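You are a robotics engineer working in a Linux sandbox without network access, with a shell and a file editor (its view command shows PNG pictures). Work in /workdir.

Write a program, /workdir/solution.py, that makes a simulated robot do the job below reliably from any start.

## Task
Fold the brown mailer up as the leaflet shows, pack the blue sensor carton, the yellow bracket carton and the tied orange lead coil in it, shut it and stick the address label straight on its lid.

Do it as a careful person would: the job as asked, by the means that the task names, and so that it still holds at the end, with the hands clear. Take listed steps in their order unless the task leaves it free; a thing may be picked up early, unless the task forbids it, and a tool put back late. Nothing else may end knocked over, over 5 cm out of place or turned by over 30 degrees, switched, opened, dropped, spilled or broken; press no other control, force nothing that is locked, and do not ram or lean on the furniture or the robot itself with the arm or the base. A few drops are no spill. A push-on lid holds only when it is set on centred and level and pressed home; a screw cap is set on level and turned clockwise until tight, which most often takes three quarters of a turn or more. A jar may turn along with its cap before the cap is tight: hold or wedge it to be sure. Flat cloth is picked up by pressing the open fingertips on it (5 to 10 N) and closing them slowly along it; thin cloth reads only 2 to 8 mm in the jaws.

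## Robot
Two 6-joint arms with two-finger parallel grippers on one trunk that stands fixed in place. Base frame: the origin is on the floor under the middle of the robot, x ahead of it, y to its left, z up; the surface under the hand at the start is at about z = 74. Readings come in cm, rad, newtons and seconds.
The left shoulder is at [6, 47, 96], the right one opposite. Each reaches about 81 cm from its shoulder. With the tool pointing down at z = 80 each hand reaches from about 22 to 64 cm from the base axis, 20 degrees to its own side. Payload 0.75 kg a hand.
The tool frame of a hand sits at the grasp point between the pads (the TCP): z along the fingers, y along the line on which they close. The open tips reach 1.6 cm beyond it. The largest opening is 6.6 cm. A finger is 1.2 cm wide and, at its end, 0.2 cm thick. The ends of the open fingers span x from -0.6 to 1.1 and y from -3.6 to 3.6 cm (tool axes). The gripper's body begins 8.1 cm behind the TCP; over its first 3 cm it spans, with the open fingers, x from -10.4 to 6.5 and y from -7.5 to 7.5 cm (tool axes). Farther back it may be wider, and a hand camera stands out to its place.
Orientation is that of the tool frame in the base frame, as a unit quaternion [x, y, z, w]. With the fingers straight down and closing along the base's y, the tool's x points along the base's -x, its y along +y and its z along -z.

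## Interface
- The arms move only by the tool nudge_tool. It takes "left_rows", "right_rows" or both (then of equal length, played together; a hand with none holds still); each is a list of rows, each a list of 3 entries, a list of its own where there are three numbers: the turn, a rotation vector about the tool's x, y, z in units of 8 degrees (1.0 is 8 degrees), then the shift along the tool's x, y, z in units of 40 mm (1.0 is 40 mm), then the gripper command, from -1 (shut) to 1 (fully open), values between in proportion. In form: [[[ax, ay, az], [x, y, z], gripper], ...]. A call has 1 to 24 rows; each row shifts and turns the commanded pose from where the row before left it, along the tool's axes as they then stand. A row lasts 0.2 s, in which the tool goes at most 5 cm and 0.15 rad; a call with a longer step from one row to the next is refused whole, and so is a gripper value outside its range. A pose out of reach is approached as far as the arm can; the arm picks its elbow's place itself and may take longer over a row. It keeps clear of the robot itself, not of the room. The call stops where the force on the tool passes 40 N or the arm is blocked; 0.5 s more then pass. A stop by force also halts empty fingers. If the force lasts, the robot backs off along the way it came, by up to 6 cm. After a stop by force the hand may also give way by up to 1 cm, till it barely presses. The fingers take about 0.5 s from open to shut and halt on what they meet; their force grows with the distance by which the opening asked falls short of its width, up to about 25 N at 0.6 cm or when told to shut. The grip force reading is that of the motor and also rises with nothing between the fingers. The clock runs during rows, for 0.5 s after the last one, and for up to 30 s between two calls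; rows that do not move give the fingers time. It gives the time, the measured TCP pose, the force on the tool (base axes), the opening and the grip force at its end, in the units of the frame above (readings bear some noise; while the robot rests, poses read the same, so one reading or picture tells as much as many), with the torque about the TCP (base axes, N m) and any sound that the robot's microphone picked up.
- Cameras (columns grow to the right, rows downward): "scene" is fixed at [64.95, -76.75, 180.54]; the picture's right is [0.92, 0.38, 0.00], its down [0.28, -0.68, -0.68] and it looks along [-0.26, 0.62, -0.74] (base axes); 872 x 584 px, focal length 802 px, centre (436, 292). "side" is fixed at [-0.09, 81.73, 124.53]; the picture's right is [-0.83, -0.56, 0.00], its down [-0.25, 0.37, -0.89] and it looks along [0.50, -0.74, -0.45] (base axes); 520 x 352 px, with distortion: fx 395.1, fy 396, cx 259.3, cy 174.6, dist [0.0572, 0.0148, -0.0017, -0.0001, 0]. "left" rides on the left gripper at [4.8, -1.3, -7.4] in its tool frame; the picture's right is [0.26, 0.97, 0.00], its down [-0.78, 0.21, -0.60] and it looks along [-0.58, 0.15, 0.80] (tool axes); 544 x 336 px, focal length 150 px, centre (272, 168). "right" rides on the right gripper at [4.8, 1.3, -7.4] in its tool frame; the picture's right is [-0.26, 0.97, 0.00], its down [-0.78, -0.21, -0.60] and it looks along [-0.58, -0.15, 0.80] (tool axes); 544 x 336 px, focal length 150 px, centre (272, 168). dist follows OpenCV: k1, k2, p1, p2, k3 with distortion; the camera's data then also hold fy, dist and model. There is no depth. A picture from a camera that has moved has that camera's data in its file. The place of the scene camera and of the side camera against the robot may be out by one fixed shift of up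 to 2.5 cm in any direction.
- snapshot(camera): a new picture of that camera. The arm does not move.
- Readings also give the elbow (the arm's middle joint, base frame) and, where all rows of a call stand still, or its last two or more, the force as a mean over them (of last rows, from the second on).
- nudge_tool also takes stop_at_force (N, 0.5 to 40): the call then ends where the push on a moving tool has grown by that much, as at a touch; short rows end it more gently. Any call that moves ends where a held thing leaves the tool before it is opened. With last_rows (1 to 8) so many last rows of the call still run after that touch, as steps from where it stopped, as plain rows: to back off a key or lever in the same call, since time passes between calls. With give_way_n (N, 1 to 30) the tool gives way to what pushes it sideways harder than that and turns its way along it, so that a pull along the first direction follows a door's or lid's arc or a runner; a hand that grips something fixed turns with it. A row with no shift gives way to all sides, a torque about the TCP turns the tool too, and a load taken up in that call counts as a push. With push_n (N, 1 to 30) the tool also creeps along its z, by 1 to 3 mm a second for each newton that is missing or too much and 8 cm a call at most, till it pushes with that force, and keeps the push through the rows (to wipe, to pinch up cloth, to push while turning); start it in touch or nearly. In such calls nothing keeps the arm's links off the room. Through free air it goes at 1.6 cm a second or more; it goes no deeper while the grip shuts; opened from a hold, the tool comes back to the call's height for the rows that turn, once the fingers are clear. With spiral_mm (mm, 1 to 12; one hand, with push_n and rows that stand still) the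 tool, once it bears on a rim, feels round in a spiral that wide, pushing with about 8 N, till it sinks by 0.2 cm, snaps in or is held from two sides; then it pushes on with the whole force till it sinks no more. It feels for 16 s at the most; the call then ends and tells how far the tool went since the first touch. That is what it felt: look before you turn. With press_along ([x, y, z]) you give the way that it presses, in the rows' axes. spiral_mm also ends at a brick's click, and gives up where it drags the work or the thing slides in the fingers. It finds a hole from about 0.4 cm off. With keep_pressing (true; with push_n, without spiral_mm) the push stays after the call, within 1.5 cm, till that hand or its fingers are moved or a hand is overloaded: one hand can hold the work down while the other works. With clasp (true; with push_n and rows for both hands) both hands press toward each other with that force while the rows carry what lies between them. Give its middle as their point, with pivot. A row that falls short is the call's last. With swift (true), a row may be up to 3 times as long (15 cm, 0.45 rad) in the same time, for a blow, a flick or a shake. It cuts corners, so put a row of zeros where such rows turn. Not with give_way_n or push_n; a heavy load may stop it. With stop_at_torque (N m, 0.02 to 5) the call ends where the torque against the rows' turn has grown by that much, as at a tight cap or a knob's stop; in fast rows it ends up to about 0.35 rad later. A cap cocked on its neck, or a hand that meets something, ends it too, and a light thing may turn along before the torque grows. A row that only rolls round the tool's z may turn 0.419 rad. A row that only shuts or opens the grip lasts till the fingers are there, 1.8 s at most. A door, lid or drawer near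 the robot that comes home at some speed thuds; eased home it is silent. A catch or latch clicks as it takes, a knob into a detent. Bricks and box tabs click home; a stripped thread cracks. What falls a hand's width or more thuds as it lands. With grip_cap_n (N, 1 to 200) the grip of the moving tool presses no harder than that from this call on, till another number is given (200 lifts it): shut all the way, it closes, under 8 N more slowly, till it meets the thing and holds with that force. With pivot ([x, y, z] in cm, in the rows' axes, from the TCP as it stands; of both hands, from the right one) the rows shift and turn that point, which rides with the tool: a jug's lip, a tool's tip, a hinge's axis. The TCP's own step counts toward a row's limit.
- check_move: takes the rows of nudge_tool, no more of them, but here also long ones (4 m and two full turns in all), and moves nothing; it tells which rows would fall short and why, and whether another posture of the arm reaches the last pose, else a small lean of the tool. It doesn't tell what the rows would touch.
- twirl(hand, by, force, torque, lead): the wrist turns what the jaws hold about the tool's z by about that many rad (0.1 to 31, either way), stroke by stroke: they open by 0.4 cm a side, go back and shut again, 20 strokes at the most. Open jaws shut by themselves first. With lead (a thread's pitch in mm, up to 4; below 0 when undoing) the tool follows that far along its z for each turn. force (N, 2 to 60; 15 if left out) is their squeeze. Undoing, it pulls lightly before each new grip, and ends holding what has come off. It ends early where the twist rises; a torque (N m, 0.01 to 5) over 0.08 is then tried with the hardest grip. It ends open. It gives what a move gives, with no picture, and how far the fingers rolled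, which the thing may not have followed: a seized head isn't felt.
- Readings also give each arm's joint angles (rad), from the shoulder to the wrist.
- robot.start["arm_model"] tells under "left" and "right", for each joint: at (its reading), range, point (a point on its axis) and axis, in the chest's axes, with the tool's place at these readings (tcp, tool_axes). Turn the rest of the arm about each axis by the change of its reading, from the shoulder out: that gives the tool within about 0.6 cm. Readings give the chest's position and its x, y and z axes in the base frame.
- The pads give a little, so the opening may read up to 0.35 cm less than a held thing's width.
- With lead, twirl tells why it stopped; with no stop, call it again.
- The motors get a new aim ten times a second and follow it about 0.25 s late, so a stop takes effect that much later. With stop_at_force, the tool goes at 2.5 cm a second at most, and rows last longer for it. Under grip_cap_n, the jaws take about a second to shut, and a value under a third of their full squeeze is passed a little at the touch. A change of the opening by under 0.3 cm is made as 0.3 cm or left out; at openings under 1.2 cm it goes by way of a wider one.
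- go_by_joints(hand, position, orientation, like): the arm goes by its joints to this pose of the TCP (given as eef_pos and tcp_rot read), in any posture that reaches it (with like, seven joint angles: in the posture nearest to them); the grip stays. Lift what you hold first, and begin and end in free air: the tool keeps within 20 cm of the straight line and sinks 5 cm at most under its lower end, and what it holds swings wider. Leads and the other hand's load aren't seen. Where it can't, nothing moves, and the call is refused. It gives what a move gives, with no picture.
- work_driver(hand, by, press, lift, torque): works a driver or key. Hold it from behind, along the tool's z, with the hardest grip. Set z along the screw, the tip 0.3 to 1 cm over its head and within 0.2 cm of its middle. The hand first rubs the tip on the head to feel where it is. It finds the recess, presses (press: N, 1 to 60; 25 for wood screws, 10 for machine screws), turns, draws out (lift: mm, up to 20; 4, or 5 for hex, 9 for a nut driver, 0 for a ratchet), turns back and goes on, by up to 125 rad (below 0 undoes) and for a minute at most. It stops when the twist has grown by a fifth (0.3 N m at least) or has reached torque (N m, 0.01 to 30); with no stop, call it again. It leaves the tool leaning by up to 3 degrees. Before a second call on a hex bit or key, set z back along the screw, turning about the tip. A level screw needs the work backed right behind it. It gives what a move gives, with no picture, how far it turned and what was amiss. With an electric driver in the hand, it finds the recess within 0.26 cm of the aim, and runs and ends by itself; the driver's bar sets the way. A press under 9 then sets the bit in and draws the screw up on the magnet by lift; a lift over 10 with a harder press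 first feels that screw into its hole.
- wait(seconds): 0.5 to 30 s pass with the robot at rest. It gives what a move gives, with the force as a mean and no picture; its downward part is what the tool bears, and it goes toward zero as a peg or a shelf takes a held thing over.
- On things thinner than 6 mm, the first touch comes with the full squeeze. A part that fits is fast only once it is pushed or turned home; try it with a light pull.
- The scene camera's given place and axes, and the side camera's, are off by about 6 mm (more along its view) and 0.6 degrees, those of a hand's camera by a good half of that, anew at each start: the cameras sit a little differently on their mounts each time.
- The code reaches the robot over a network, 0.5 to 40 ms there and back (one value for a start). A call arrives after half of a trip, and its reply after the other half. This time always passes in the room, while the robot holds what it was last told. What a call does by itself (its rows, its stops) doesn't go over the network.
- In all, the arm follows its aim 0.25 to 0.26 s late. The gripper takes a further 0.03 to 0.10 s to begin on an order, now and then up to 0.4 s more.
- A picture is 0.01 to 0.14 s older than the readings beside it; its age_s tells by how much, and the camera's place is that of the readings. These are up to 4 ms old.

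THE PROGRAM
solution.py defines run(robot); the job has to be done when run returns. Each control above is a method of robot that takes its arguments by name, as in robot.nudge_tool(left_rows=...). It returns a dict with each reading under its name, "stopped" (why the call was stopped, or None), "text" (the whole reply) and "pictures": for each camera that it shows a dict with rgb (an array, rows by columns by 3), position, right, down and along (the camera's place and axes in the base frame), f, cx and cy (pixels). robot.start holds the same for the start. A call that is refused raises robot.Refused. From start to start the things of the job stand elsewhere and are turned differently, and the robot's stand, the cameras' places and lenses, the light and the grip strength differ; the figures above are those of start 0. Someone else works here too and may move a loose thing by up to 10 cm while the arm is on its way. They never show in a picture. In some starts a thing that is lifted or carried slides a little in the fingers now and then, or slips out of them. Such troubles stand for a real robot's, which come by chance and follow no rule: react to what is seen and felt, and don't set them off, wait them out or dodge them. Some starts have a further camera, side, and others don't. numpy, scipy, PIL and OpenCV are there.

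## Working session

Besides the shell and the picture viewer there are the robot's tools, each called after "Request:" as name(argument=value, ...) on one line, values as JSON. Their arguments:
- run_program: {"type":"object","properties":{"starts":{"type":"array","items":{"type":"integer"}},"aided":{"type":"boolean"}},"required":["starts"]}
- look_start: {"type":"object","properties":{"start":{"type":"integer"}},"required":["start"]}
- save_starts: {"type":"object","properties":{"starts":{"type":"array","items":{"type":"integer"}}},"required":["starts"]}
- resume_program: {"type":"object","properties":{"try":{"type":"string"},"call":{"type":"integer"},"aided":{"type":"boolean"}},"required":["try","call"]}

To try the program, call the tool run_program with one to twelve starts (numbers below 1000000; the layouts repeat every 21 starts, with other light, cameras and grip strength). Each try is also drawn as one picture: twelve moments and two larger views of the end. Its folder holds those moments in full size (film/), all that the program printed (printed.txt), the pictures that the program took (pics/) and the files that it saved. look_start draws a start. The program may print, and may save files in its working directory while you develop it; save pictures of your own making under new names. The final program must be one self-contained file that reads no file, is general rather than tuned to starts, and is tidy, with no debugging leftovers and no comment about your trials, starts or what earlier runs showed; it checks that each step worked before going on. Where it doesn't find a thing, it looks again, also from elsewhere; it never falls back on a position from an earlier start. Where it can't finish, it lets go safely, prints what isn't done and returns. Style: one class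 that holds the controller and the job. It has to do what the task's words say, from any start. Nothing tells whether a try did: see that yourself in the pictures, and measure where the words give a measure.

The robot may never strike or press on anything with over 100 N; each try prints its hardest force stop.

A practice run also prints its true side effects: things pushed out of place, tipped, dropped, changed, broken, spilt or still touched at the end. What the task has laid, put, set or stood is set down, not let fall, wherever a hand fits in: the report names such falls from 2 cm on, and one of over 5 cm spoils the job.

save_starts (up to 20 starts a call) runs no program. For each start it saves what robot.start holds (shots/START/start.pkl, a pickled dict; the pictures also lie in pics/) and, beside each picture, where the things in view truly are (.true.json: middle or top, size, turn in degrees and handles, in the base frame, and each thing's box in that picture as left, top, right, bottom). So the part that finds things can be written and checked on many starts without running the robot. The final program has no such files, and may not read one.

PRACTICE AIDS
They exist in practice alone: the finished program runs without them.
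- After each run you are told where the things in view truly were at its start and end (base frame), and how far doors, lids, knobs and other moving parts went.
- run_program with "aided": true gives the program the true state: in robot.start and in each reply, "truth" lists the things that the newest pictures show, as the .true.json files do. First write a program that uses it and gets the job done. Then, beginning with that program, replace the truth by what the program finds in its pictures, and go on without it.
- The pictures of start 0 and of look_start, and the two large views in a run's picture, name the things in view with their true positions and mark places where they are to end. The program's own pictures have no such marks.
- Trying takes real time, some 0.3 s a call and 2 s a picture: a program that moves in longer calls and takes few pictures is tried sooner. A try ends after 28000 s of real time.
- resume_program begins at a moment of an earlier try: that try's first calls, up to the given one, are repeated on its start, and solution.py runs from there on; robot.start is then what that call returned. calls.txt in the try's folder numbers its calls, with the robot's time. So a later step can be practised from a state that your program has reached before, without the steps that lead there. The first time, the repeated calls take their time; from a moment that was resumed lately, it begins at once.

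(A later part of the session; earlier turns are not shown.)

Request:
run_program(starts=[105,106,107,108,109,110,111,112,113,114])

```text
start 105: the program ran to its end; ended at 893 s after 465 calls; force stops 0; side effects: none; picture: runs/084_start105/film.png
truly, at the start (base frame, cm): brown mailer middle [39.3, -3.3, 74.1], turned 66.0 degrees; blue sensor carton middle [28.4, 40.9, 74.9], turned 141.0 degrees; brown mailer inside top [38.9, -3.1, 74.3], turned 66.0 degrees; yellow bracket carton middle [53.1, 37.7, 74.9], turned 143.0 degrees; tied orange lead coil middle [55.0, 24.0, 74.8], turned -75.0 degrees; address label middle [43.2, -31.8, 81.5], turned -99.0 degrees; brown mailer left outer wall middle [34.3, -14.5, 74.1], turned to -0.0 degrees (shut 90.0, open 0.0); brown mailer left back ear middle [26.9, -10.3, 74.1], turned to 0.0 degrees (shut 90.0, open 0.0); brown mailer left wall top middle [33.0, -17.4, 74.1], turned to 0.0 degrees (shut 90.0, open 0.0); brown mailer left inner wall middle [31.7, -20.3, 74.1], turned to 0.0 degrees (shut 90.0, open 0.0); brown mailer back wall middle [31.5, 0.2, 74.1], turned to -0.0 degrees (shut 90.0, open 0.0); brown mailer left front ear middle [42.3, -17.2, 74.1], turned to -0.0 degrees (shut 90.0, open 0.0); brown mailer front wall middle [47.1, -6.7, 74.1], turned to 0.0 degrees (shut 90.0, open 0.0); brown mailer left lid wing middle [19.5, -5.8, 74.1], turned to 0.0 degrees (shut 90.0, open 0.0); brown mailer lid middle [23.8, 3.6, 74.1], turned to -0.0 degrees (shut 90.0, open 0.0); brown mailer right outer wall middle [44.3, 7.9, 74.1], turned to -0.0 degrees (shut 90.0, open 0.0)
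truly, at the end (base frame, cm): brown mailer middle [41.3, 4.7, 74.1], turned -96.0 degrees; blue sensor carton middle [42.2, 10.8, 75.2], turned -7.0 degrees; brown mailer inside top [41.7, 4.6, 74.3], turned -96.0 degrees; yellow bracket carton middle [43.0, 5.5, 75.2], turned 172.0 degrees; tied orange lead coil middle [39.0, 0.1, 75.1], turned 9.0 degrees; address label middle [41.6, 2.6, 79.9], turned -97.0 degrees; brown mailer left wall top middle [42.2, 13.6, 80.0], turned to 80.7 degrees (shut 90.0, open 0.0); brown mailer left front ear middle [39.0, 14.0, 76.9], turned to 89.5 degrees (shut 90.0, open 0.0); brown mailer right wall top middle [40.3, -4.3, 79.9], turned to 93.5 degrees (shut 90.0, open 0.0); brown mailer left outer wall middle [42.2, 14.0, 77.1], turned to 89.6 degrees (shut 90.0, open 0.0); label feeder middle [47.4, -32.4, 77.7], turned -99.0 degrees; brown mailer left lid wing middle [42.2, 12.9, 77.6], turned to 88.9 degrees (shut 90.0, open 0.0); brown mailer left inner wall middle [42.2, 13.3, 77.2], turned to 98.5 degrees (shut 90.0, open 0.0); brown mailer right front ear middle [37.2, -4.0, 76.9], turned to 89.5 degrees (shut 90.0, open 0.0); brown mailer right outer wall middle [40.3, -4.6, 77.1], turned to 89.5 degrees (shut 90.0, open 0.0); brown mailer left back ear middle [45.3, 13.3, 76.9], turned to 89.5 degrees (shut 90.0, open 0.0)
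truly, parts that move: brown mailer left outer wall turns from 90 (shut) to 0 (open) degrees: -0 at the start, -0 to 90.4 on the way, 89.6 at the end; brown mailer left back ear turns from 90 (shut) to 0 (open) degrees: 0 at the start, -72.2 to 144.9 on the way, 89.5 at the end; brown mailer left wall top turns from 90 (shut) to 0 (open) degrees: 0 at the start, -0.5 to 98.4 on the way, 80.7 at the end; brown mailer left inner wall turns from 90 (shut) to 0 (open) degrees: 0 at the start, 0 to 111.2 on the way, 98.5 at the end; brown mailer back wall turns from 90 (shut) to 0 (open) degrees: -0 at the start, -0.1 to 160.7 on the way, 90.9 at the end; brown mailer left front ear turns from 90 (shut) to 0 (open) degrees: -0 at the start, -41 to 154.5 on the way, 89.5 at the end; brown mailer front wall turns from 90 (shut) to 0 (open) degrees: 0 at the start, 0 to 91.3 on the way, 89.4 at the end; brown mailer left lid wing turns from 90 (shut) to 0 (open) degrees: 0 at the start, 0 to 95 on the way, 88.9 at the end
The mailer is folded, packed, shut and labelled.

start 106: the program ran to its end; ended at 846 s after 431 calls; force stops 0; side effects: none; picture: runs/084_start106/film.png
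truly, at the start (base frame, cm): brown mailer middle [28.1, 6.6, 74.1], turned -120.0 degrees; blue sensor carton middle [40.8, 36.2, 74.9], turned 136.0 degrees; brown mailer inside top [28.5, 6.4, 74.3], turned -120.0 degrees; yellow bracket carton middle [44.4, 24.5, 74.9], turned 115.0 degrees; tied orange lead coil middle [56.7, 31.4, 74.8], turned 5.0 degrees; address label middle [41.4, -35.2, 81.5], turned -76.0 degrees; brown mailer left inner wall middle [37.4, 22.8, 74.1], turned to 0.0 degrees (shut 90.0, open 0.0); brown mailer left wall top middle [35.8, 20.0, 74.1], turned to 0.0 degrees (shut 90.0, open 0.0); brown mailer left outer wall middle [34.2, 17.2, 74.1], turned to -0.0 degrees (shut 90.0, open 0.0); brown mailer left back ear middle [41.1, 12.4, 74.1], turned to 0.0 degrees (shut 90.0, open 0.0); brown mailer left front ear middle [26.5, 20.7, 74.1], turned to -0.0 degrees (shut 90.0, open 0.0); brown mailer right back ear middle [29.7, -7.6, 74.1], turned to 0.0 degrees (shut 90.0, open 0.0); brown mailer right outer wall middle [22.0, -4.1, 74.1], turned to -0.0 degrees (shut 90.0, open 0.0); brown mailer back wall middle [35.5, 2.3, 74.1], turned to -0.0 degrees (shut 90.0, open 0.0); brown mailer right wall top middle [20.4, -6.9, 74.1], turned to 0.0 degrees (shut 90.0, open 0.0); brown mailer right lid wing middle [37.8, -10.9, 74.1], turned to 0.0 degrees (shut 90.0, open 0.0)
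truly, at the end (base frame, cm): brown mailer middle [40.9, 4.8, 74.1], turned -92.0 degrees; blue sensor carton middle [41.3, 10.2, 75.2], turned 179.0 degrees; brown mailer inside top [41.3, 4.7, 74.3], turned -92.0 degrees; yellow bracket carton middle [42.6, 5.2, 75.2], turned 178.0 degrees; tied orange lead coil middle [38.7, -0.5, 75.1], turned 84.0 degrees; address label middle [41.3, 2.9, 79.9], turned -93.0 degrees; brown mailer left wall top middle [41.2, 13.8, 80.0], turned to 80.9 degrees (shut 90.0, open 0.0); brown mailer left front ear middle [38.0, 13.8, 76.9], turned to 89.5 degrees (shut 90.0, open 0.0); brown mailer right wall top middle [40.7, -4.3, 79.9], turned to 90.6 degrees (shut 90.0, open 0.0); brown mailer left outer wall middle [41.2, 14.1, 77.1], turned to 89.6 degrees (shut 90.0, open 0.0); brown mailer left lid wing middle [41.2, 13.0, 77.6], turned to 88.9 degrees (shut 90.0, open 0.0); brown mailer left inner wall middle [41.2, 13.4, 77.2], turned to 98.3 degrees (shut 90.0, open 0.0); label feeder middle [45.6, -34.2, 77.7], turned -76.0 degrees; brown mailer right outer wall middle [40.7, -4.6, 77.1], turned to 89.5 degrees (shut 90.0, open 0.0); brown mailer left back ear middle [44.3, 13.7, 76.9], turned to 89.5 degrees (shut 90.0, open 0.0); brown mailer right lid wing middle [40.8, -3.5, 77.6], turned to 88.9 degrees (shut 90.0, open 0.0)
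truly, parts that move: brown mailer left inner wall turns from 90 (shut) to 0 (open) degrees: 0 at the start, 0 to 109.4 on the way, 98.3 at the end; brown mailer left wall top turns from 90 (shut) to 0 (open) degrees: 0 at the start, -0.5 to 99.3 on the way, 80.9 at the end; brown mailer left outer wall turns from 90 (shut) to 0 (open) degrees: -0 at the start, -0 to 90.4 on the way, 89.6 at the end; brown mailer left back ear turns from 90 (shut) to 0 (open) degrees: 0 at the start, -72.7 to 146.2 on the way, 89.5 at the end; brown mailer left front ear turns from 90 (shut) to 0 (open) degrees: -0 at the start, -39.4 to 147.1 on the way, 89.5 at the end; brown mailer right back ear turns from 90 (shut) to 0 (open) degrees: 0 at the start, -74.4 to 147.5 on the way, 89.5 at the end; brown mailer right outer wall turns from 90 (shut) to 0 (open) degrees: -0 at the start, -4.6 to 90.4 on the way, 89.5 at the end; brown mailer back wall turns from 90 (shut) to 0 (open) degrees: -0 at the start, -0 to 161.1 on the way, 91 at the end
The mailer is folded, packed, shut and labelled.

start 107: the program ran to its end; ended at 880 s after 453 calls; force stops 0; side effects: none; picture: runs/084_start107/film.png
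truly, at the start (base frame, cm): brown mailer middle [28.4, -0.5, 74.1], turned -95.0 degrees; blue sensor carton middle [46.9, 26.8, 74.9], turned 80.0 degrees; brown mailer inside top [28.8, -0.5, 74.3], turned -95.0 degrees; yellow bracket carton middle [34.3, 39.0, 74.9], turned -135.0 degrees; tied orange lead coil middle [54.5, 24.2, 74.8], turned -119.0 degrees; address label middle [30.8, -34.5, 81.5], turned -102.0 degrees; brown mailer back wall middle [36.9, -1.2, 74.1], turned to -0.0 degrees (shut 90.0, open 0.0); brown mailer front wall middle [19.9, 0.3, 74.1], turned to 0.0 degrees (shut 90.0, open 0.0); brown mailer right outer wall middle [27.3, -12.7, 74.1], turned to -0.0 degrees (shut 90.0, open 0.0); brown mailer right back ear middle [35.7, -12.7, 74.1], turned to 0.0 degrees (shut 90.0, open 0.0); brown mailer right front ear middle [19.0, -11.1, 74.1], turned to -0.0 degrees (shut 90.0, open 0.0); brown mailer right wall top middle [27.0, -15.9, 74.1], turned to 0.0 degrees (shut 90.0, open 0.0); brown mailer left outer wall middle [29.5, 11.7, 74.1], turned to -0.0 degrees (shut 90.0, open 0.0); brown mailer left back ear middle [37.8, 10.2, 74.1], turned to 0.0 degrees (shut 90.0, open 0.0); brown mailer lid middle [45.3, -2.0, 74.1], turned to -0.0 degrees (shut 90.0, open 0.0); brown mailer left front ear middle [21.0, 11.7, 74.1], turned to -0.0 degrees (shut 90.0, open 0.0)
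truly, at the end (base frame, cm): brown mailer middle [40.9, 3.9, 74.1], turned -89.0 degrees; blue sensor carton middle [41.2, 9.7, 75.2], turned 179.0 degrees; brown mailer inside top [41.3, 3.9, 74.3], turned -89.0 degrees; yellow bracket carton middle [42.5, 4.5, 75.2], turned 3.0 degrees; tied orange lead coil middle [39.1, -1.5, 75.1], turned -47.0 degrees; address label middle [41.3, 1.9, 79.9], turned -91.0 degrees; label feeder middle [35.0, -35.5, 77.7], turned -102.0 degrees; brown mailer left wall top middle [40.8, 12.9, 80.0], turned to 81.1 degrees (shut 90.0, open 0.0); brown mailer right wall top middle [41.0, -5.2, 79.9], turned to 93.6 degrees (shut 90.0, open 0.0); brown mailer left front ear middle [37.6, 12.8, 76.9], turned to 89.5 degrees (shut 90.0, open 0.0); brown mailer left outer wall middle [40.8, 13.2, 77.1], turned to 89.6 degrees (shut 90.0, open 0.0); brown mailer right front ear middle [37.8, -5.2, 76.9], turned to 89.5 degrees (shut 90.0, open 0.0); brown mailer left inner wall middle [40.8, 12.5, 77.2], turned to 98.1 degrees (shut 90.0, open 0.0); brown mailer left lid wing middle [40.8, 12.1, 77.6], turned to 88.9 degrees (shut 90.0, open 0.0); brown mailer right outer wall middle [41.0, -5.5, 77.1], turned to 89.5 degrees (shut 90.0, open 0.0); brown mailer right lid wing middle [41.0, -4.4, 77.6], turned to 88.9 degrees (shut 90.0, open 0.0)
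truly, parts that move: brown mailer back wall turns from 90 (shut) to 0 (open) degrees: -0 at the start, -0 to 161.3 on the way, 90.9 at the end; brown mailer front wall turns from 90 (shut) to 0 (open) degrees: 0 at the start, 0 to 89.7 on the way, 89.4 at the end; brown mailer right outer wall turns from 90 (shut) to 0 (open) degrees: -0 at the start, -6.5 to 90.4 on the way, 89.5 at the end; brown mailer right back ear turns from 90 (shut) to 0 (open) degrees: 0 at the start, -75.1 to 147.1 on the way, 89.5 at the end; brown mailer right front ear turns from 90 (shut) to 0 (open) degrees: -0 at the start, -30.5 to 153.1 on the way, 89.5 at the end; brown mailer right wall top turns from 90 (shut) to 0 (open) degrees: 0 at the start, -0.3 to 99.1 on the way, 93.6 at the end; brown mailer left outer wall turns from 90 (shut) to 0 (open) degrees: -0 at the start, -0.2 to 90.4 on the way, 89.6 at the end; brown mailer left back ear turns from 90 (shut) to 0 (open) degrees: 0 at the start, -72.8 to 146.5 on the way, 89.5 at the end
The mailer is folded, packed, shut and labelled.

start 108: the program ran to its end; ended at 942 s after 506 calls; force stops 6, the hardest at 45 N; side effects: none; picture: runs/084_start108/film.png
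truly, at the start (base frame, cm): brown mailer middle [41.2, -1.1, 74.1], turned 37.0 degrees; blue sensor carton middle [43.8, 39.7, 74.9], turned -19.0 degrees; brown mailer inside top [40.9, -0.8, 74.3], turned 37.0 degrees; yellow bracket carton middle [26.4, 31.4, 74.9], turned -159.0 degrees; tied orange lead coil middle [45.8, 26.0, 74.8], turned -19.0 degrees; address label middle [34.9, -35.6, 81.5], turned -73.0 degrees; brown mailer left outer wall middle [31.3, -8.4, 74.1], turned to -0.0 degrees (shut 90.0, open 0.0); brown mailer left wall top middle [28.7, -10.3, 74.1], turned to 0.0 degrees (shut 90.0, open 0.0); brown mailer left front ear middle [37.0, -14.7, 74.1], turned to -0.0 degrees (shut 90.0, open 0.0); brown mailer left inner wall middle [26.2, -12.2, 74.1], turned to 0.0 degrees (shut 90.0, open 0.0); brown mailer left back ear middle [26.9, -1.2, 74.1], turned to 0.0 degrees (shut 90.0, open 0.0); brown mailer right lid wing middle [39.3, 18.8, 74.1], turned to 0.0 degrees (shut 90.0, open 0.0); brown mailer front wall middle [46.2, -7.9, 74.1], turned to 0.0 degrees (shut 90.0, open 0.0); brown mailer back wall middle [36.0, 5.8, 74.1], turned to -0.0 degrees (shut 90.0, open 0.0); brown mailer right back ear middle [45.4, 12.5, 74.1], turned to 0.0 degrees (shut 90.0, open 0.0); brown mailer left lid wing middle [22.7, 6.5, 74.1], turned to 0.0 degrees (shut 90.0, open 0.0)
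truly, at the end (base frame, cm): brown mailer middle [41.9, 4.4, 74.1], turned -91.0 degrees; blue sensor carton middle [42.3, 10.2, 75.2], turned -1.0 degrees; brown mailer inside top [42.3, 4.4, 74.3], turned -91.0 degrees; yellow bracket carton middle [43.3, 5.1, 75.2], turned 0.0 degrees; tied orange lead coil middle [39.6, -0.9, 75.1], turned 76.0 degrees; address label middle [42.4, 2.2, 79.9], turned -93.0 degrees; label feeder middle [39.0, -34.3, 77.7], turned -73.0 degrees; brown mailer left wall top middle [42.1, 13.4, 80.0], turned to 80.9 degrees (shut 90.0, open 0.0); brown mailer left front ear middle [38.9, 13.4, 76.9], turned to 89.5 degrees (shut 90.0, open 0.0); brown mailer right wall top middle [41.6, -4.7, 80.0], turned to 88.2 degrees (shut 90.0, open 0.0); brown mailer left outer wall middle [42.1, 13.7, 77.1], turned to 89.6 degrees (shut 90.0, open 0.0); brown mailer left lid wing middle [42.1, 12.6, 77.6], turned to 88.9 degrees (shut 90.0, open 0.0); brown mailer left inner wall middle [42.1, 13.0, 77.2], turned to 98.3 degrees (shut 90.0, open 0.0); brown mailer right front ear middle [38.5, -4.6, 76.9], turned to 89.5 degrees (shut 90.0, open 0.0); brown mailer right outer wall middle [41.6, -5.0, 77.1], turned to 89.5 degrees (shut 90.0, open 0.0); brown mailer right lid wing middle [41.7, -3.9, 77.6], turned to 88.9 degrees (shut 90.0, open 0.0)
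truly, parts that move: brown mailer left outer wall turns from 90 (shut) to 0 (open) degrees: -0 at the start, -0.9 to 90.4 on the way, 89.6 at the end; brown mailer left wall top turns from 90 (shut) to 0 (open) degrees: 0 at the start, -0.5 to 99.4 on the way, 80.9 at the end; brown mailer left front ear turns from 90 (shut) to 0 (open) degrees: -0 at the start, -39 to 151.8 on the way, 89.5 at the end; brown mailer left inner wall turns from 90 (shut) to 0 (open) degrees: 0 at the start, 0 to 111.3 on the way, 98.3 at the end; brown mailer left back ear turns from 90 (shut) to 0 (open) degrees: 0 at the start, -73 to 155.3 on the way, 89.5 at the end; brown mailer right lid wing turns from 90 (shut) to 0 (open) degrees: 0 at the start, 0 to 94.6 on the way, 88.9 at the end; brown mailer front wall turns from 90 (shut) to 0 (open) degrees: 0 at the start, 0 to 149 on the way, 89.4 at the end; brown mailer back wall turns from 90 (shut) to 0 (open) degrees: -0 at the start, -0.3 to 161.2 on the way, 90.9 at the end
The mailer is folded, packed, shut and labelled.

start 109: the program ran to its end; ended at 860 s after 448 calls; force stops 0; side effects: none; picture: runs/084_start109/film.png
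truly, at the start (base frame, cm): brown mailer middle [35.2, -10.3, 74.1], turned -16.0 degrees; blue sensor carton middle [40.1, 26.8, 74.9], turned -122.0 degrees; brown mailer inside top [35.3, -9.9, 74.3], turned -16.0 degrees; yellow bracket carton middle [24.9, 23.8, 74.9], turned 37.0 degrees; tied orange lead coil middle [41.9, 36.5, 74.8], turned 47.0 degrees; address label middle [31.3, -39.9, 81.5], turned -71.0 degrees; brown mailer front wall middle [32.9, -18.5, 74.1], turned to 0.0 degrees (shut 90.0, open 0.0); brown mailer left front ear middle [21.9, -15.4, 74.1], turned to -0.0 degrees (shut 90.0, open 0.0); brown mailer tuck flap middle [41.9, 13.7, 74.1], turned to -0.0 degrees (shut 90.0, open 0.0); brown mailer left outer wall middle [23.4, -7.0, 74.1], turned to -0.0 degrees (shut 90.0, open 0.0); brown mailer back wall middle [37.5, -2.1, 74.1], turned to -0.0 degrees (shut 90.0, open 0.0); brown mailer left wall top middle [20.3, -6.2, 74.1], turned to -0.0 degrees (shut 90.0, open 0.0); brown mailer left lid wing middle [29.8, 8.9, 74.1], turned to 0.0 degrees (shut 90.0, open 0.0); brown mailer right front ear middle [44.0, -21.5, 74.1], turned to -0.0 degrees (shut 90.0, open 0.0); brown mailer right outer wall middle [47.0, -13.6, 74.1], turned to -0.0 degrees (shut 90.0, open 0.0); brown mailer left back ear middle [26.4, 0.9, 74.1], turned to 0.0 degrees (shut 90.0, open 0.0)
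truly, at the end (base frame, cm): brown mailer middle [40.8, 4.0, 74.1], turned -91.0 degrees; blue sensor carton middle [41.5, 9.5, 75.2], turned -1.0 degrees; brown mailer inside top [41.2, 4.0, 74.3], turned -91.0 degrees; yellow bracket carton middle [42.7, 4.7, 75.2], turned 176.0 degrees; tied orange lead coil middle [39.1, -1.2, 75.1], turned 109.0 degrees; address label middle [41.4, 1.6, 79.9], turned -92.0 degrees; brown mailer left wall top middle [41.0, 13.1, 80.0], turned to 80.7 degrees (shut 90.0, open 0.0); brown mailer left front ear middle [37.8, 13.1, 76.9], turned to 89.5 degrees (shut 90.0, open 0.0); brown mailer right wall top middle [40.6, -5.0, 80.0], turned to 85.0 degrees (shut 90.0, open 0.0); label feeder middle [35.3, -38.5, 77.7], turned -71.0 degrees; brown mailer left outer wall middle [41.0, 13.4, 77.1], turned to 89.6 degrees (shut 90.0, open 0.0); brown mailer left lid wing middle [41.1, 12.3, 77.6], turned to 88.9 degrees (shut 90.0, open 0.0); brown mailer left inner wall middle [41.0, 12.7, 77.2], turned to 98.5 degrees (shut 90.0, open 0.0); brown mailer right front ear middle [37.4, -4.9, 76.9], turned to 89.5 degrees (shut 90.0, open 0.0); brown mailer left back ear middle [44.1, 13.0, 76.9], turned to 89.5 degrees (shut 90.0, open 0.0); brown mailer right outer wall middle [40.6, -5.3, 77.1], turned to 89.5 degrees (shut 90.0, open 0.0)
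truly, parts that move: brown mailer front wall turns from 90 (shut) to 0 (open) degrees: 0 at the start, 0 to 150.1 on the way, 89.3 at the end; brown mailer left front ear turns from 90 (shut) to 0 (open) degrees: -0 at the start, -41.5 to 154.1 on the way, 89.5 at the end; brown mailer tuck flap turns from 90 (shut) to 0 (open) degrees: -0 at the start, -0 to 111.9 on the way, 88.1 at the end; brown mailer left outer wall turns from 90 (shut) to 0 (open) degrees: -0 at the start, -0 to 90.3 on the way, 89.6 at the end; brown mailer back wall turns from 90 (shut) to 0 (open) degrees: -0 at the start, -0.1 to 161 on the way, 91 at the end; brown mailer left wall top turns from 90 (shut) to 0 (open) degrees: -0 at the start, -0.5 to 98.9 on the way, 80.7 at the end; brown mailer left lid wing turns from 90 (shut) to 0 (open) degrees: 0 at the start, -0.1 to 94.9 on the way, 88.9 at the end; brown mailer right front ear turns from 90 (shut) to 0 (open) degrees: -0 at the start, -35.6 to 152.8 on the way, 89.5 at the end
The mailer is folded, packed, shut and labelled.

start 110: the program ran to its end; ended at 853 s after 437 calls; force stops 0; side effects: none; picture: runs/084_start110/film.png
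truly, at the start (base frame, cm): brown mailer middle [40.8, -11.2, 74.1], turned -16.0 degrees; blue sensor carton middle [58.3, 40.4, 74.9], turned -104.0 degrees; brown mailer inside top [40.9, -10.8, 74.3], turned -16.0 degrees; yellow bracket carton middle [45.6, 24.3, 74.9], turned -60.0 degrees; tied orange lead coil middle [56.2, 21.6, 74.8], turned -106.0 degrees; address label middle [47.0, -37.1, 81.5], turned -84.0 degrees; brown mailer left lid wing middle [35.6, 8.0, 74.1], turned to 0.0 degrees (shut 90.0, open 0.0); brown mailer tuck flap middle [47.7, 12.8, 74.1], turned to -0.0 degrees (shut 90.0, open 0.0); brown mailer lid middle [45.5, 5.1, 74.1], turned to -0.0 degrees (shut 90.0, open 0.0); brown mailer left outer wall middle [29.1, -7.9, 74.1], turned to -0.0 degrees (shut 90.0, open 0.0); brown mailer left wall top middle [25.9, -7.0, 74.1], turned to -0.0 degrees (shut 90.0, open 0.0); brown mailer left inner wall middle [22.9, -6.1, 74.1], turned to -0.0 degrees (shut 90.0, open 0.0); brown mailer left front ear middle [27.5, -16.2, 74.1], turned to -0.0 degrees (shut 90.0, open 0.0); brown mailer left back ear middle [32.1, 0.0, 74.1], turned to 0.0 degrees (shut 90.0, open 0.0); brown mailer back wall middle [43.2, -3.0, 74.1], turned to -0.0 degrees (shut 90.0, open 0.0); brown mailer front wall middle [38.5, -19.4, 74.1], turned to 0.0 degrees (shut 90.0, open 0.0)
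truly, at the end (base frame, cm): brown mailer middle [41.5, 3.6, 74.1], turned -91.0 degrees; blue sensor carton middle [42.1, 9.3, 75.2], turned 178.0 degrees; brown mailer inside top [41.9, 3.6, 74.3], turned -91.0 degrees; yellow bracket carton middle [43.1, 4.3, 75.2], turned 1.0 degrees; tied orange lead coil middle [40.6, -1.2, 75.1], turned -10.0 degrees; address label middle [41.9, 1.6, 79.9], turned -91.0 degrees; brown mailer left wall top middle [41.6, 12.7, 80.0], turned to 82.1 degrees (shut 90.0, open 0.0); brown mailer left front ear middle [38.4, 12.7, 76.9], turned to 89.5 degrees (shut 90.0, open 0.0); brown mailer right wall top middle [41.3, -5.4, 80.0], turned to 89.3 degrees (shut 90.0, open 0.0); brown mailer left outer wall middle [41.6, 13.0, 77.1], turned to 89.6 degrees (shut 90.0, open 0.0); brown mailer left lid wing middle [41.7, 11.9, 77.6], turned to 88.9 degrees (shut 90.0, open 0.0); brown mailer left inner wall middle [41.6, 12.3, 77.2], turned to 97.1 degrees (shut 90.0, open 0.0); brown mailer right front ear middle [38.1, -5.3, 76.9], turned to 89.5 degrees (shut 90.0, open 0.0); brown mailer right outer wall middle [41.3, -5.7, 77.1], turned to 89.5 degrees (shut 90.0, open 0.0); brown mailer left back ear middle [44.7, 12.6, 76.9], turned to 89.5 degrees (shut 90.0, open 0.0); brown mailer right lid wing middle [41.4, -4.6, 77.6], turned to 88.9 degrees (shut 90.0, open 0.0)
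truly, parts that move: brown mailer left lid wing turns from 90 (shut) to 0 (open) degrees: 0 at the start, 0 to 94.5 on the way, 88.9 at the end; brown mailer tuck flap turns from 90 (shut) to 0 (open) degrees: -0 at the start, -0.4 to 110.7 on the way, 88 at the end; brown mailer lid turns from 90 (shut) to 0 (open) degrees: -0 at the start, -1 to 91.5 on the way, 91.5 at the end; brown mailer left outer wall turns from 90 (shut) to 0 (open) degrees: -0 at the start, -0.2 to 90.4 on the way, 89.6 at the end; brown mailer left wall top turns from 90 (shut) to 0 (open) degrees: -0 at the start, -0.6 to 99.1 on the way, 82.1 at the end; brown mailer left inner wall turns from 90 (shut) to 0 (open) degrees: -0 at the start, -0 to 110.2 on the way, 97.1 at the end; brown mailer left front ear turns from 90 (shut) to 0 (open) degrees: -0 at the start, -40.8 to 153.7 on the way, 89.5 at the end; brown mailer left back ear turns from 90 (shut) to 0 (open) degrees: 0 at the start, -72.8 to 146.1 on the way, 89.5 at the end
The mailer is folded, packed, shut and labelled.

start 111: the program ran to its end; ended at 848 s after 430 calls; force stops 0; side effects: none; picture: runs/084_start111/film.png
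truly, at the start (base frame, cm): brown mailer middle [33.7, -5.8, 74.1], turned -97.0 degrees; blue sensor carton middle [43.8, 23.5, 74.9], turned -107.0 degrees; brown mailer inside top [34.1, -5.9, 74.3], turned -97.0 degrees; yellow bracket carton middle [54.9, 23.2, 74.9], turned 51.0 degrees; tied orange lead coil middle [35.3, 25.4, 74.8], turned -4.0 degrees; address label middle [48.7, -37.6, 81.5], turned -74.0 degrees; brown mailer left inner wall middle [36.1, 12.7, 74.1], turned to 0.0 degrees (shut 90.0, open 0.0); brown mailer front wall middle [25.3, -4.7, 74.1], turned to 0.0 degrees (shut 90.0, open 0.0); brown mailer right front ear middle [23.9, -16.1, 74.1], turned to -0.0 degrees (shut 90.0, open 0.0); brown mailer left wall top middle [35.7, 9.6, 74.1], turned to 0.0 degrees (shut 90.0, open 0.0); brown mailer right outer wall middle [32.2, -18.0, 74.1], turned to -0.0 degrees (shut 90.0, open 0.0); brown mailer right wall top middle [31.8, -21.2, 74.1], turned to 0.0 degrees (shut 90.0, open 0.0); brown mailer left outer wall middle [35.3, 6.3, 74.1], turned to -0.0 degrees (shut 90.0, open 0.0); brown mailer right inner wall middle [31.4, -24.3, 74.1], turned to 0.0 degrees (shut 90.0, open 0.0); brown mailer left back ear middle [43.6, 4.5, 74.1], turned to 0.0 degrees (shut 90.0, open 0.0); brown mailer back wall middle [42.2, -6.9, 74.1], turned to -0.0 degrees (shut 90.0, open 0.0)
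truly, at the end (base frame, cm): brown mailer middle [40.7, 4.8, 74.1], turned -89.0 degrees; blue sensor carton middle [40.8, 10.5, 75.2], turned 1.0 degrees; brown mailer inside top [41.1, 4.8, 74.3], turned -89.0 degrees; yellow bracket carton middle [41.8, 5.5, 75.2], turned -179.0 degrees; tied orange lead coil middle [39.7, 0.1, 75.1], turned 81.0 degrees; address label middle [41.0, 2.8, 79.9], turned -91.0 degrees; brown mailer left wall top middle [40.6, 13.9, 80.0], turned to 81.1 degrees (shut 90.0, open 0.0); brown mailer left front ear middle [37.4, 13.8, 76.9], turned to 89.5 degrees (shut 90.0, open 0.0); brown mailer left outer wall middle [40.6, 14.2, 77.1], turned to 89.6 degrees (shut 90.0, open 0.0); brown mailer left lid wing middle [40.7, 13.1, 77.6], turned to 88.9 degrees (shut 90.0, open 0.0); brown mailer left inner wall middle [40.6, 13.5, 77.2], turned to 98.1 degrees (shut 90.0, open 0.0); brown mailer right wall top middle [40.8, -4.2, 79.9], turned to 94.0 degrees (shut 90.0, open 0.0); brown mailer left back ear middle [43.7, 13.9, 76.9], turned to 89.5 degrees (shut 90.0, open 0.0); brown mailer right front ear middle [37.6, -4.2, 76.9], turned to 89.5 degrees (shut 90.0, open 0.0); brown mailer right outer wall middle [40.8, -4.5, 77.1], turned to 89.5 degrees (shut 90.0, open 0.0); brown mailer right lid wing middle [40.8, -3.4, 77.6], turned to 88.9 degrees (shut 90.0, open 0.0)
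truly, parts that move: brown mailer left inner wall turns from 90 (shut) to 0 (open) degrees: 0 at the start, 0 to 110.7 on the way, 98.1 at the end; brown mailer front wall turns from 90 (shut) to 0 (open) degrees: 0 at the start, 0 to 89.7 on the way, 89.3 at the end; brown mailer right front ear turns from 90 (shut) to 0 (open) degrees: -0 at the start, -27.8 to 150.8 on the way, 89.5 at the end; brown mailer left wall top turns from 90 (shut) to 0 (open) degrees: 0 at the start, -0.5 to 97.8 on the way, 81.1 at the end; brown mailer right outer wall turns from 90 (shut) to 0 (open) degrees: -0 at the start, -5.3 to 90.4 on the way, 89.5 at the end; brown mailer right wall top turns from 90 (shut) to 0 (open) degrees: 0 at the start, -0.3 to 99.8 on the way, 94 at the end; brown mailer left outer wall turns from 90 (shut) to 0 (open) degrees: -0 at the start, -0 to 90.4 on the way, 89.6 at the end; brown mailer right inner wall turns from 90 (shut) to 0 (open) degrees: 0 at the start, 0 to 109.3 on the way, 85.3 at the end
The mailer is folded, packed, shut and labelled.

start 112: the program ran to its end; ended at 854 s after 426 calls; force stops 0; side effects: none; picture: runs/084_start112/film.png
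truly, at the start (base frame, cm): brown mailer middle [37.7, -5.7, 74.1], turned -111.0 degrees; blue sensor carton middle [66.7, 36.6, 74.9], turned 103.0 degrees; brown mailer inside top [38.1, -5.8, 74.3], turned -111.0 degrees; yellow bracket carton middle [36.2, 25.1, 74.9], turned -84.0 degrees; tied orange lead coil middle [58.0, 23.5, 74.8], turned 89.0 degrees; address label middle [51.3, -37.9, 81.5], turned -57.0 degrees; brown mailer right outer wall middle [33.2, -17.1, 74.1], turned to -0.0 degrees (shut 90.0, open 0.0); brown mailer front wall middle [29.8, -2.6, 74.1], turned to 0.0 degrees (shut 90.0, open 0.0); brown mailer right front ear middle [25.7, -13.3, 74.1], turned to -0.0 degrees (shut 90.0, open 0.0); brown mailer right wall top middle [32.0, -20.1, 74.1], turned to 0.0 degrees (shut 90.0, open 0.0); brown mailer back wall middle [45.7, -8.8, 74.1], turned to -0.0 degrees (shut 90.0, open 0.0); brown mailer left inner wall middle [44.5, 11.7, 74.1], turned to 0.0 degrees (shut 90.0, open 0.0); brown mailer left front ear middle [34.0, 8.1, 74.1], turned to -0.0 degrees (shut 90.0, open 0.0); brown mailer right back ear middle [41.3, -19.4, 74.1], turned to 0.0 degrees (shut 90.0, open 0.0); brown mailer right inner wall middle [30.9, -23.1, 74.1], turned to 0.0 degrees (shut 90.0, open 0.0); brown mailer left wall top middle [43.3, 8.7, 74.1], turned to 0.0 degrees (shut 90.0, open 0.0)
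truly, at the end (base frame, cm): brown mailer middle [40.6, 5.3, 74.1], turned -93.0 degrees; blue sensor carton middle [41.6, 10.9, 75.2], turned 177.0 degrees; brown mailer inside top [41.0, 5.3, 74.3], turned -93.0 degrees; yellow bracket carton middle [42.5, 6.2, 75.2], turned -5.0 degrees; tied orange lead coil middle [38.9, 0.7, 75.1], turned 163.0 degrees; address label middle [41.5, 3.4, 79.9], turned -94.0 degrees; brown mailer left wall top middle [41.1, 14.3, 80.0], turned to 81.3 degrees (shut 90.0, open 0.0); brown mailer left front ear middle [37.9, 14.5, 76.9], turned to 89.5 degrees (shut 90.0, open 0.0); brown mailer left outer wall middle [41.1, 14.7, 77.1], turned to 89.6 degrees (shut 90.0, open 0.0); brown mailer left lid wing middle [41.1, 13.5, 77.6], turned to 88.9 degrees (shut 90.0, open 0.0); brown mailer left inner wall middle [41.1, 13.9, 77.2], turned to 97.9 degrees (shut 90.0, open 0.0); brown mailer right wall top middle [40.2, -3.7, 79.9], turned to 92.1 degrees (shut 90.0, open 0.0); brown mailer left back ear middle [44.2, 14.2, 76.9], turned to 89.5 degrees (shut 90.0, open 0.0); brown mailer right front ear middle [37.0, -3.5, 76.9], turned to 89.5 degrees (shut 90.0, open 0.0); brown mailer right outer wall middle [40.2, -4.0, 77.1], turned to 89.5 degrees (shut 90.0, open 0.0); brown mailer right lid wing middle [40.3, -2.9, 77.6], turned to 88.9 degrees (shut 90.0, open 0.0)
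truly, parts that move: brown mailer right outer wall turns from 90 (shut) to 0 (open) degrees: -0 at the start, -7.3 to 90.4 on the way, 89.5 at the end; brown mailer front wall turns from 90 (shut) to 0 (open) degrees: 0 at the start, 0 to 149.5 on the way, 89.3 at the end; brown mailer right front ear turns from 90 (shut) to 0 (open) degrees: -0 at the start, -32.8 to 151 on the way, 89.5 at the end; brown mailer right wall top turns from 90 (shut) to 0 (open) degrees: 0 at the start, -0.2 to 99.5 on the way, 92.1 at the end; brown mailer back wall turns from 90 (shut) to 0 (open) degrees: -0 at the start, -0 to 161.3 on the way, 91.1 at the end; brown mailer left inner wall turns from 90 (shut) to 0 (open) degrees: 0 at the start, 0 to 109.8 on the way, 97.9 at the end; brown mailer left front ear turns from 90 (shut) to 0 (open) degrees: -0 at the start, -42.3 to 145.5 on the way, 89.5 at the end; brown mailer right back ear turns from 90 (shut) to 0 (open) degrees: 0 at the start, -75 to 149 on the way, 89.5 at the end
The mailer is folded, packed, shut and labelled.

start 113: the program ran to its end; ended at 866 s after 449 calls; force stops 0; side effects: none; picture: runs/084_start113/film.png
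truly, at the start (base frame, cm): brown mailer middle [43.7, 4.2, 74.1], turned 131.0 degrees; blue sensor carton middle [34.3, 42.3, 74.9], turned -66.0 degrees; brown mailer inside top [43.4, 3.9, 74.3], turned 131.0 degrees; yellow bracket carton middle [37.7, 27.5, 74.9], turned 40.0 degrees; tied orange lead coil middle [60.7, 24.9, 74.8], turned -113.0 degrees; address label middle [46.5, -34.1, 81.5], turned -91.0 degrees; brown mailer lid middle [30.9, -6.9, 74.1], turned to -0.0 degrees (shut 90.0, open 0.0); brown mailer back wall middle [37.2, -1.4, 74.1], turned to -0.0 degrees (shut 90.0, open 0.0); brown mailer left lid wing middle [37.5, -14.7, 74.1], turned to 0.0 degrees (shut 90.0, open 0.0); brown mailer tuck flap middle [24.8, -12.1, 74.1], turned to -0.0 degrees (shut 90.0, open 0.0); brown mailer left back ear middle [44.8, -10.0, 74.1], turned to 0.0 degrees (shut 90.0, open 0.0); brown mailer right lid wing middle [24.0, 0.9, 74.1], turned to 0.0 degrees (shut 90.0, open 0.0); brown mailer right back ear middle [29.8, 7.4, 74.1], turned to 0.0 degrees (shut 90.0, open 0.0); brown mailer left outer wall middle [51.7, -5.1, 74.1], turned to -0.0 degrees (shut 90.0, open 0.0); brown mailer left wall top middle [53.8, -7.5, 74.1], turned to 0.0 degrees (shut 90.0, open 0.0); brown mailer right outer wall middle [35.7, 13.5, 74.1], turned to -0.0 degrees (shut 90.0, open 0.0)
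truly, at the end (base frame, cm): brown mailer middle [41.0, 6.0, 74.1], turned -87.0 degrees; blue sensor carton middle [41.2, 11.9, 75.2], turned -178.0 degrees; brown mailer inside top [41.4, 6.0, 74.3], turned -87.0 degrees; yellow bracket carton middle [42.5, 6.9, 75.2], turned -175.0 degrees; tied orange lead coil middle [39.5, 0.6, 75.1], turned -42.0 degrees; address label middle [41.5, 3.8, 79.9], turned -89.0 degrees; brown mailer left wall top middle [40.5, 15.0, 80.0], turned to 81.7 degrees (shut 90.0, open 0.0); brown mailer left front ear middle [37.4, 14.9, 76.9], turned to 89.5 degrees (shut 90.0, open 0.0); brown mailer left outer wall middle [40.5, 15.3, 77.1], turned to 89.6 degrees (shut 90.0, open 0.0); brown mailer left lid wing middle [40.6, 14.2, 77.6], turned to 88.9 degrees (shut 90.0, open 0.0); brown mailer left inner wall middle [40.6, 14.6, 77.2], turned to 97.5 degrees (shut 90.0, open 0.0); brown mailer left back ear middle [43.6, 15.2, 76.9], turned to 89.5 degrees (shut 90.0, open 0.0); brown mailer right wall top middle [41.4, -3.0, 79.9], turned to 92.8 degrees (shut 90.0, open 0.0); brown mailer right front ear middle [38.2, -3.2, 76.9], turned to 89.5 degrees (shut 90.0, open 0.0); brown mailer right outer wall middle [41.4, -3.3, 77.1], turned to 89.5 degrees (shut 90.0, open 0.0); brown mailer right lid wing middle [41.4, -2.2, 77.6], turned to 88.9 degrees (shut 90.0, open 0.0)
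truly, parts that move: brown mailer lid turns from 90 (shut) to 0 (open) degrees: -0 at the start, -1.3 to 91.4 on the way, 91.4 at the end; brown mailer back wall turns from 90 (shut) to 0 (open) degrees: -0 at the start, -0 to 161.1 on the way, 91.1 at the end; brown mailer left lid wing turns from 90 (shut) to 0 (open) degrees: 0 at the start, 0 to 92.4 on the way, 88.9 at the end; brown mailer tuck flap turns from 90 (shut) to 0 (open) degrees: -0 at the start, -0 to 115.8 on the way, 88.2 at the end; brown mailer left back ear turns from 90 (shut) to 0 (open) degrees: 0 at the start, -72.8 to 149 on the way, 89.5 at the end; brown mailer right lid wing turns from 90 (shut) to 0 (open) degrees: 0 at the start, 0 to 98.6 on the way, 88.9 at the end; brown mailer right back ear turns from 90 (shut) to 0 (open) degrees: 0 at the start, -74.5 to 149.3 on the way, 89.5 at the end; brown mailer left outer wall turns from 90 (shut) to 0 (open) degrees: -0 at the start, -0.2 to 90.4 on the way, 89.6 at the end
The mailer is folded, packed, shut and labelled.

start 114: the program ran to its end; ended at 899 s after 451 calls; force stops 0; side effects: none; picture: runs/084_start114/film.png
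truly, at the start (base frame, cm): brown mailer middle [32.3, -4.0, 74.1], turned -114.0 degrees; blue sensor carton middle [31.6, 21.5, 74.9], turned -28.0 degrees; brown mailer inside top [32.6, -4.2, 74.3], turned -114.0 degrees; yellow bracket carton middle [51.6, 22.8, 74.9], turned 116.0 degrees; tied orange lead coil middle [28.8, 35.4, 74.8], turned -8.0 degrees; address label middle [42.0, -32.5, 81.5], turned -91.0 degrees; brown mailer left inner wall middle [39.8, 13.1, 74.1], turned to 0.0 degrees (shut 90.0, open 0.0); brown mailer left wall top middle [38.5, 10.2, 74.1], turned to 0.0 degrees (shut 90.0, open 0.0); brown mailer left front ear middle [29.2, 9.9, 74.1], turned to -0.0 degrees (shut 90.0, open 0.0); brown mailer left outer wall middle [37.2, 7.2, 74.1], turned to -0.0 degrees (shut 90.0, open 0.0); brown mailer front wall middle [24.5, -0.6, 74.1], turned to 0.0 degrees (shut 90.0, open 0.0); brown mailer right front ear middle [19.9, -11.1, 74.1], turned to -0.0 degrees (shut 90.0, open 0.0); brown mailer right outer wall middle [27.3, -15.2, 74.1], turned to -0.0 degrees (shut 90.0, open 0.0); brown mailer right wall top middle [26.0, -18.2, 74.1], turned to 0.0 degrees (shut 90.0, open 0.0); brown mailer back wall middle [40.1, -7.5, 74.1], turned to -0.0 degrees (shut 90.0, open 0.0); brown mailer right back ear middle [35.4, -17.9, 74.1], turned to 0.0 degrees (shut 90.0, open 0.0)
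truly, at the end (base frame, cm): brown mailer middle [39.5, 3.5, 74.1], turned -91.0 degrees; blue sensor carton middle [40.4, 9.0, 75.2], turned 179.0 degrees; brown mailer inside top [39.9, 3.5, 74.3], turned -91.0 degrees; yellow bracket carton middle [41.4, 4.0, 75.2], turned 180.0 degrees; tied orange lead coil middle [38.5, -1.2, 75.1], turned 147.0 degrees; address label middle [39.7, 1.2, 79.9], turned -92.0 degrees; brown mailer left wall top middle [39.6, 12.5, 80.0], turned to 81.4 degrees (shut 90.0, open 0.0); brown mailer right wall top middle [39.4, -5.5, 80.0], turned to 88.3 degrees (shut 90.0, open 0.0); brown mailer left front ear middle [36.4, 12.5, 76.9], turned to 89.5 degrees (shut 90.0, open 0.0); brown mailer left outer wall middle [39.6, 12.8, 77.1], turned to 89.6 degrees (shut 90.0, open 0.0); label feeder middle [46.3, -32.6, 77.7], turned -91.0 degrees; brown mailer left lid wing middle [39.6, 11.7, 77.6], turned to 88.9 degrees (shut 90.0, open 0.0); brown mailer left inner wall middle [39.6, 12.1, 77.2], turned to 97.8 degrees (shut 90.0, open 0.0); brown mailer right outer wall middle [39.4, -5.9, 77.1], turned to 89.5 degrees (shut 90.0, open 0.0); brown mailer left back ear middle [42.7, 12.5, 76.9], turned to 89.5 degrees (shut 90.0, open 0.0); brown mailer right lid wing middle [39.5, -4.7, 77.6], turned to 88.9 degrees (shut 90.0, open 0.0)
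truly, parts that move: brown mailer left inner wall turns from 90 (shut) to 0 (open) degrees: 0 at the start, 0 to 110.5 on the way, 97.8 at the end; brown mailer left wall top turns from 90 (shut) to 0 (open) degrees: 0 at the start, -0.6 to 98.1 on the way, 81.4 at the end; brown mailer left front ear turns from 90 (shut) to 0 (open) degrees: -0 at the start, -35.9 to 154.8 on the way, 89.5 at the end; brown mailer left outer wall turns from 90 (shut) to 0 (open) degrees: -0 at the start, -0.3 to 90.4 on the way, 89.6 at the end; brown mailer front wall turns from 90 (shut) to 0 (open) degrees: 0 at the start, -0.1 to 89.5 on the way, 89.3 at the end; brown mailer right front ear turns from 90 (shut) to 0 (open) degrees: -0 at the start, -27.5 to 157 on the way, 89.5 at the end; brown mailer right outer wall turns from 90 (shut) to 0 (open) degrees: -0 at the start, -4 to 90.4 on the way, 89.5 at the end; brown mailer right wall top turns from 90 (shut) to 0 (open) degrees: 0 at the start, -0.3 to 99.3 on the way, 88.3 at the end
The mailer is folded, packed, shut and labelled.
```

View /workdir/runs/084_start107/film.png

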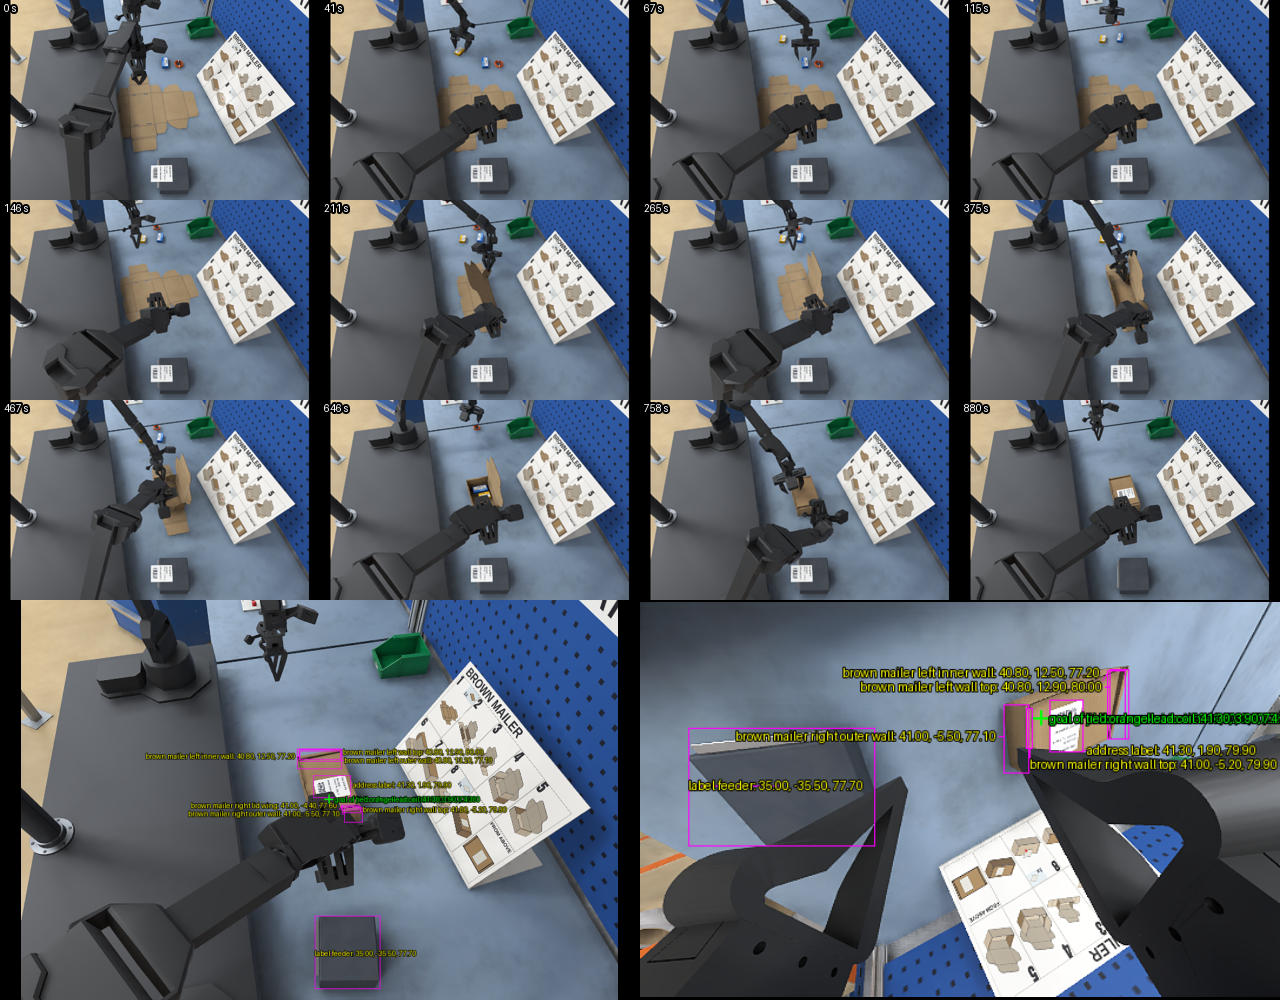

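```bash
cd /workdir/runs; ls 084_start107 084_start107/film; for d in 083_start4[2-9]; do echo $d $(grep -m2 dwelt $d/log.txt | cut -c1-150 | tail -1); done; grep -n "wait" 084_start107/calls.txt | head; grep -n "wait" 084_start109/calls.txt | head
```

```text
084_start107:
calls.txt
film
film.png
pics
printed.txt
solution.py

084_start107/film:
00_0s.png
01_41s.png
02_67s.png
03_115s.png
04_146s.png
05_211s.png
06_265s.png
07_375s.png
08_467s.png
09_646s.png
10_758s.png
11_880s.png
083_start42 #201 pic36 dwelt TRUE [41.8, 6.2] -91.0 tilt 1 fearL=-38 bearL=-19 fearR=-28 bearR=-42 outerR=-3
083_start43 #177 pic35 dwelt TRUE [41.9, 7.5] -96.0 tilt 1 front=150 fearL=-42 bearL=-20 fearR=-33 outerR=-5 innerR=2
083_start44 #197 pic37 dwelt TRUE [41.4, 6.8] -89.0 tilt 1 front=150 fearL=-43 bearL=-20 fearR=-33 outerR=-4 innerR=2
083_start45 #271 pic50 dwelt TRUE [41.2, 6.6] -94.0 tilt 1 front=151 fearL=-44 bearL=-18 fearR=-41 outerR=-3 innerR=2
083_start46 #192 pic37 dwelt TRUE [40.7, 5.9] -88.0 tilt 1 fearL=-45 bearL=-21 fearR=-39 bearR=-42 outerR=-5 innerR=2
083_start47 #196 pic38 dwelt TRUE [42.0, 5.6] -87.0 tilt 1 fearL=-43 bearL=-23 fearR=-35 bearR=-42 outerR=-4 innerR=2
083_start48 #196 pic37 dwelt TRUE [41.4, 5.9] -91.0 tilt 1 fearL=-39 bearL=-19 fearR=-31 bearR=-40 outerR=-4 innerR=2
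083_start49 #197 pic38 dwelt TRUE [41.8, 6.3] -92.0 tilt 1 front=150 fearL=-42 bearL=-19 fearR=-33 outerR=-6 innerR=3
144:144 237.7 s wait
189:189 338.0 s wait
205:205 374.8 s wait
210:210 390.8 s wait
223:223 419.9 s wait
228:228 435.9 s wait
378:378 700.3 s wait
147:147 241.7 s wait
187:187 337.5 s wait
202:202 373.3 s wait
207:207 389.3 s wait
220:220 418.1 s wait
225:225 434.3 s wait
366:366 671.8 s wait
```

```bash
cd /workdir; cat > /tmp/ends.py <<'E'
import sys,glob,cv2,numpy as np
ims=[]
for d in sorted(glob.glob(f'/workdir/runs/{sys.argv[1]}*')):
    f=sorted(glob.glob(d+'/pics/*_left.png'),key=lambda s:int(s.split('/')[-1].split('_')[0]))[-1]
    im=cv2.imread(f)[20:230,140:420];im=cv2.resize(im,None,fx=1.4,fy=1.4,interpolation=cv2.INTER_CUBIC)
    cv2.putText(im,d.split('start')[1],(5,20),0,.7,(0,255,255),2);ims.append(im)
while len(ims)%4: ims.append(ims[0]*0)
cv2.imwrite('/workdir/v/s.png',np.vstack([np.hstack(ims[i:i+4]) for i in range(0,len(ims),4)]))
E
python3 /tmp/ends.py 084; cp solution.py /tmp/final_084.py; cp -r src /tmp/src_084
```

```text
(no output)
```

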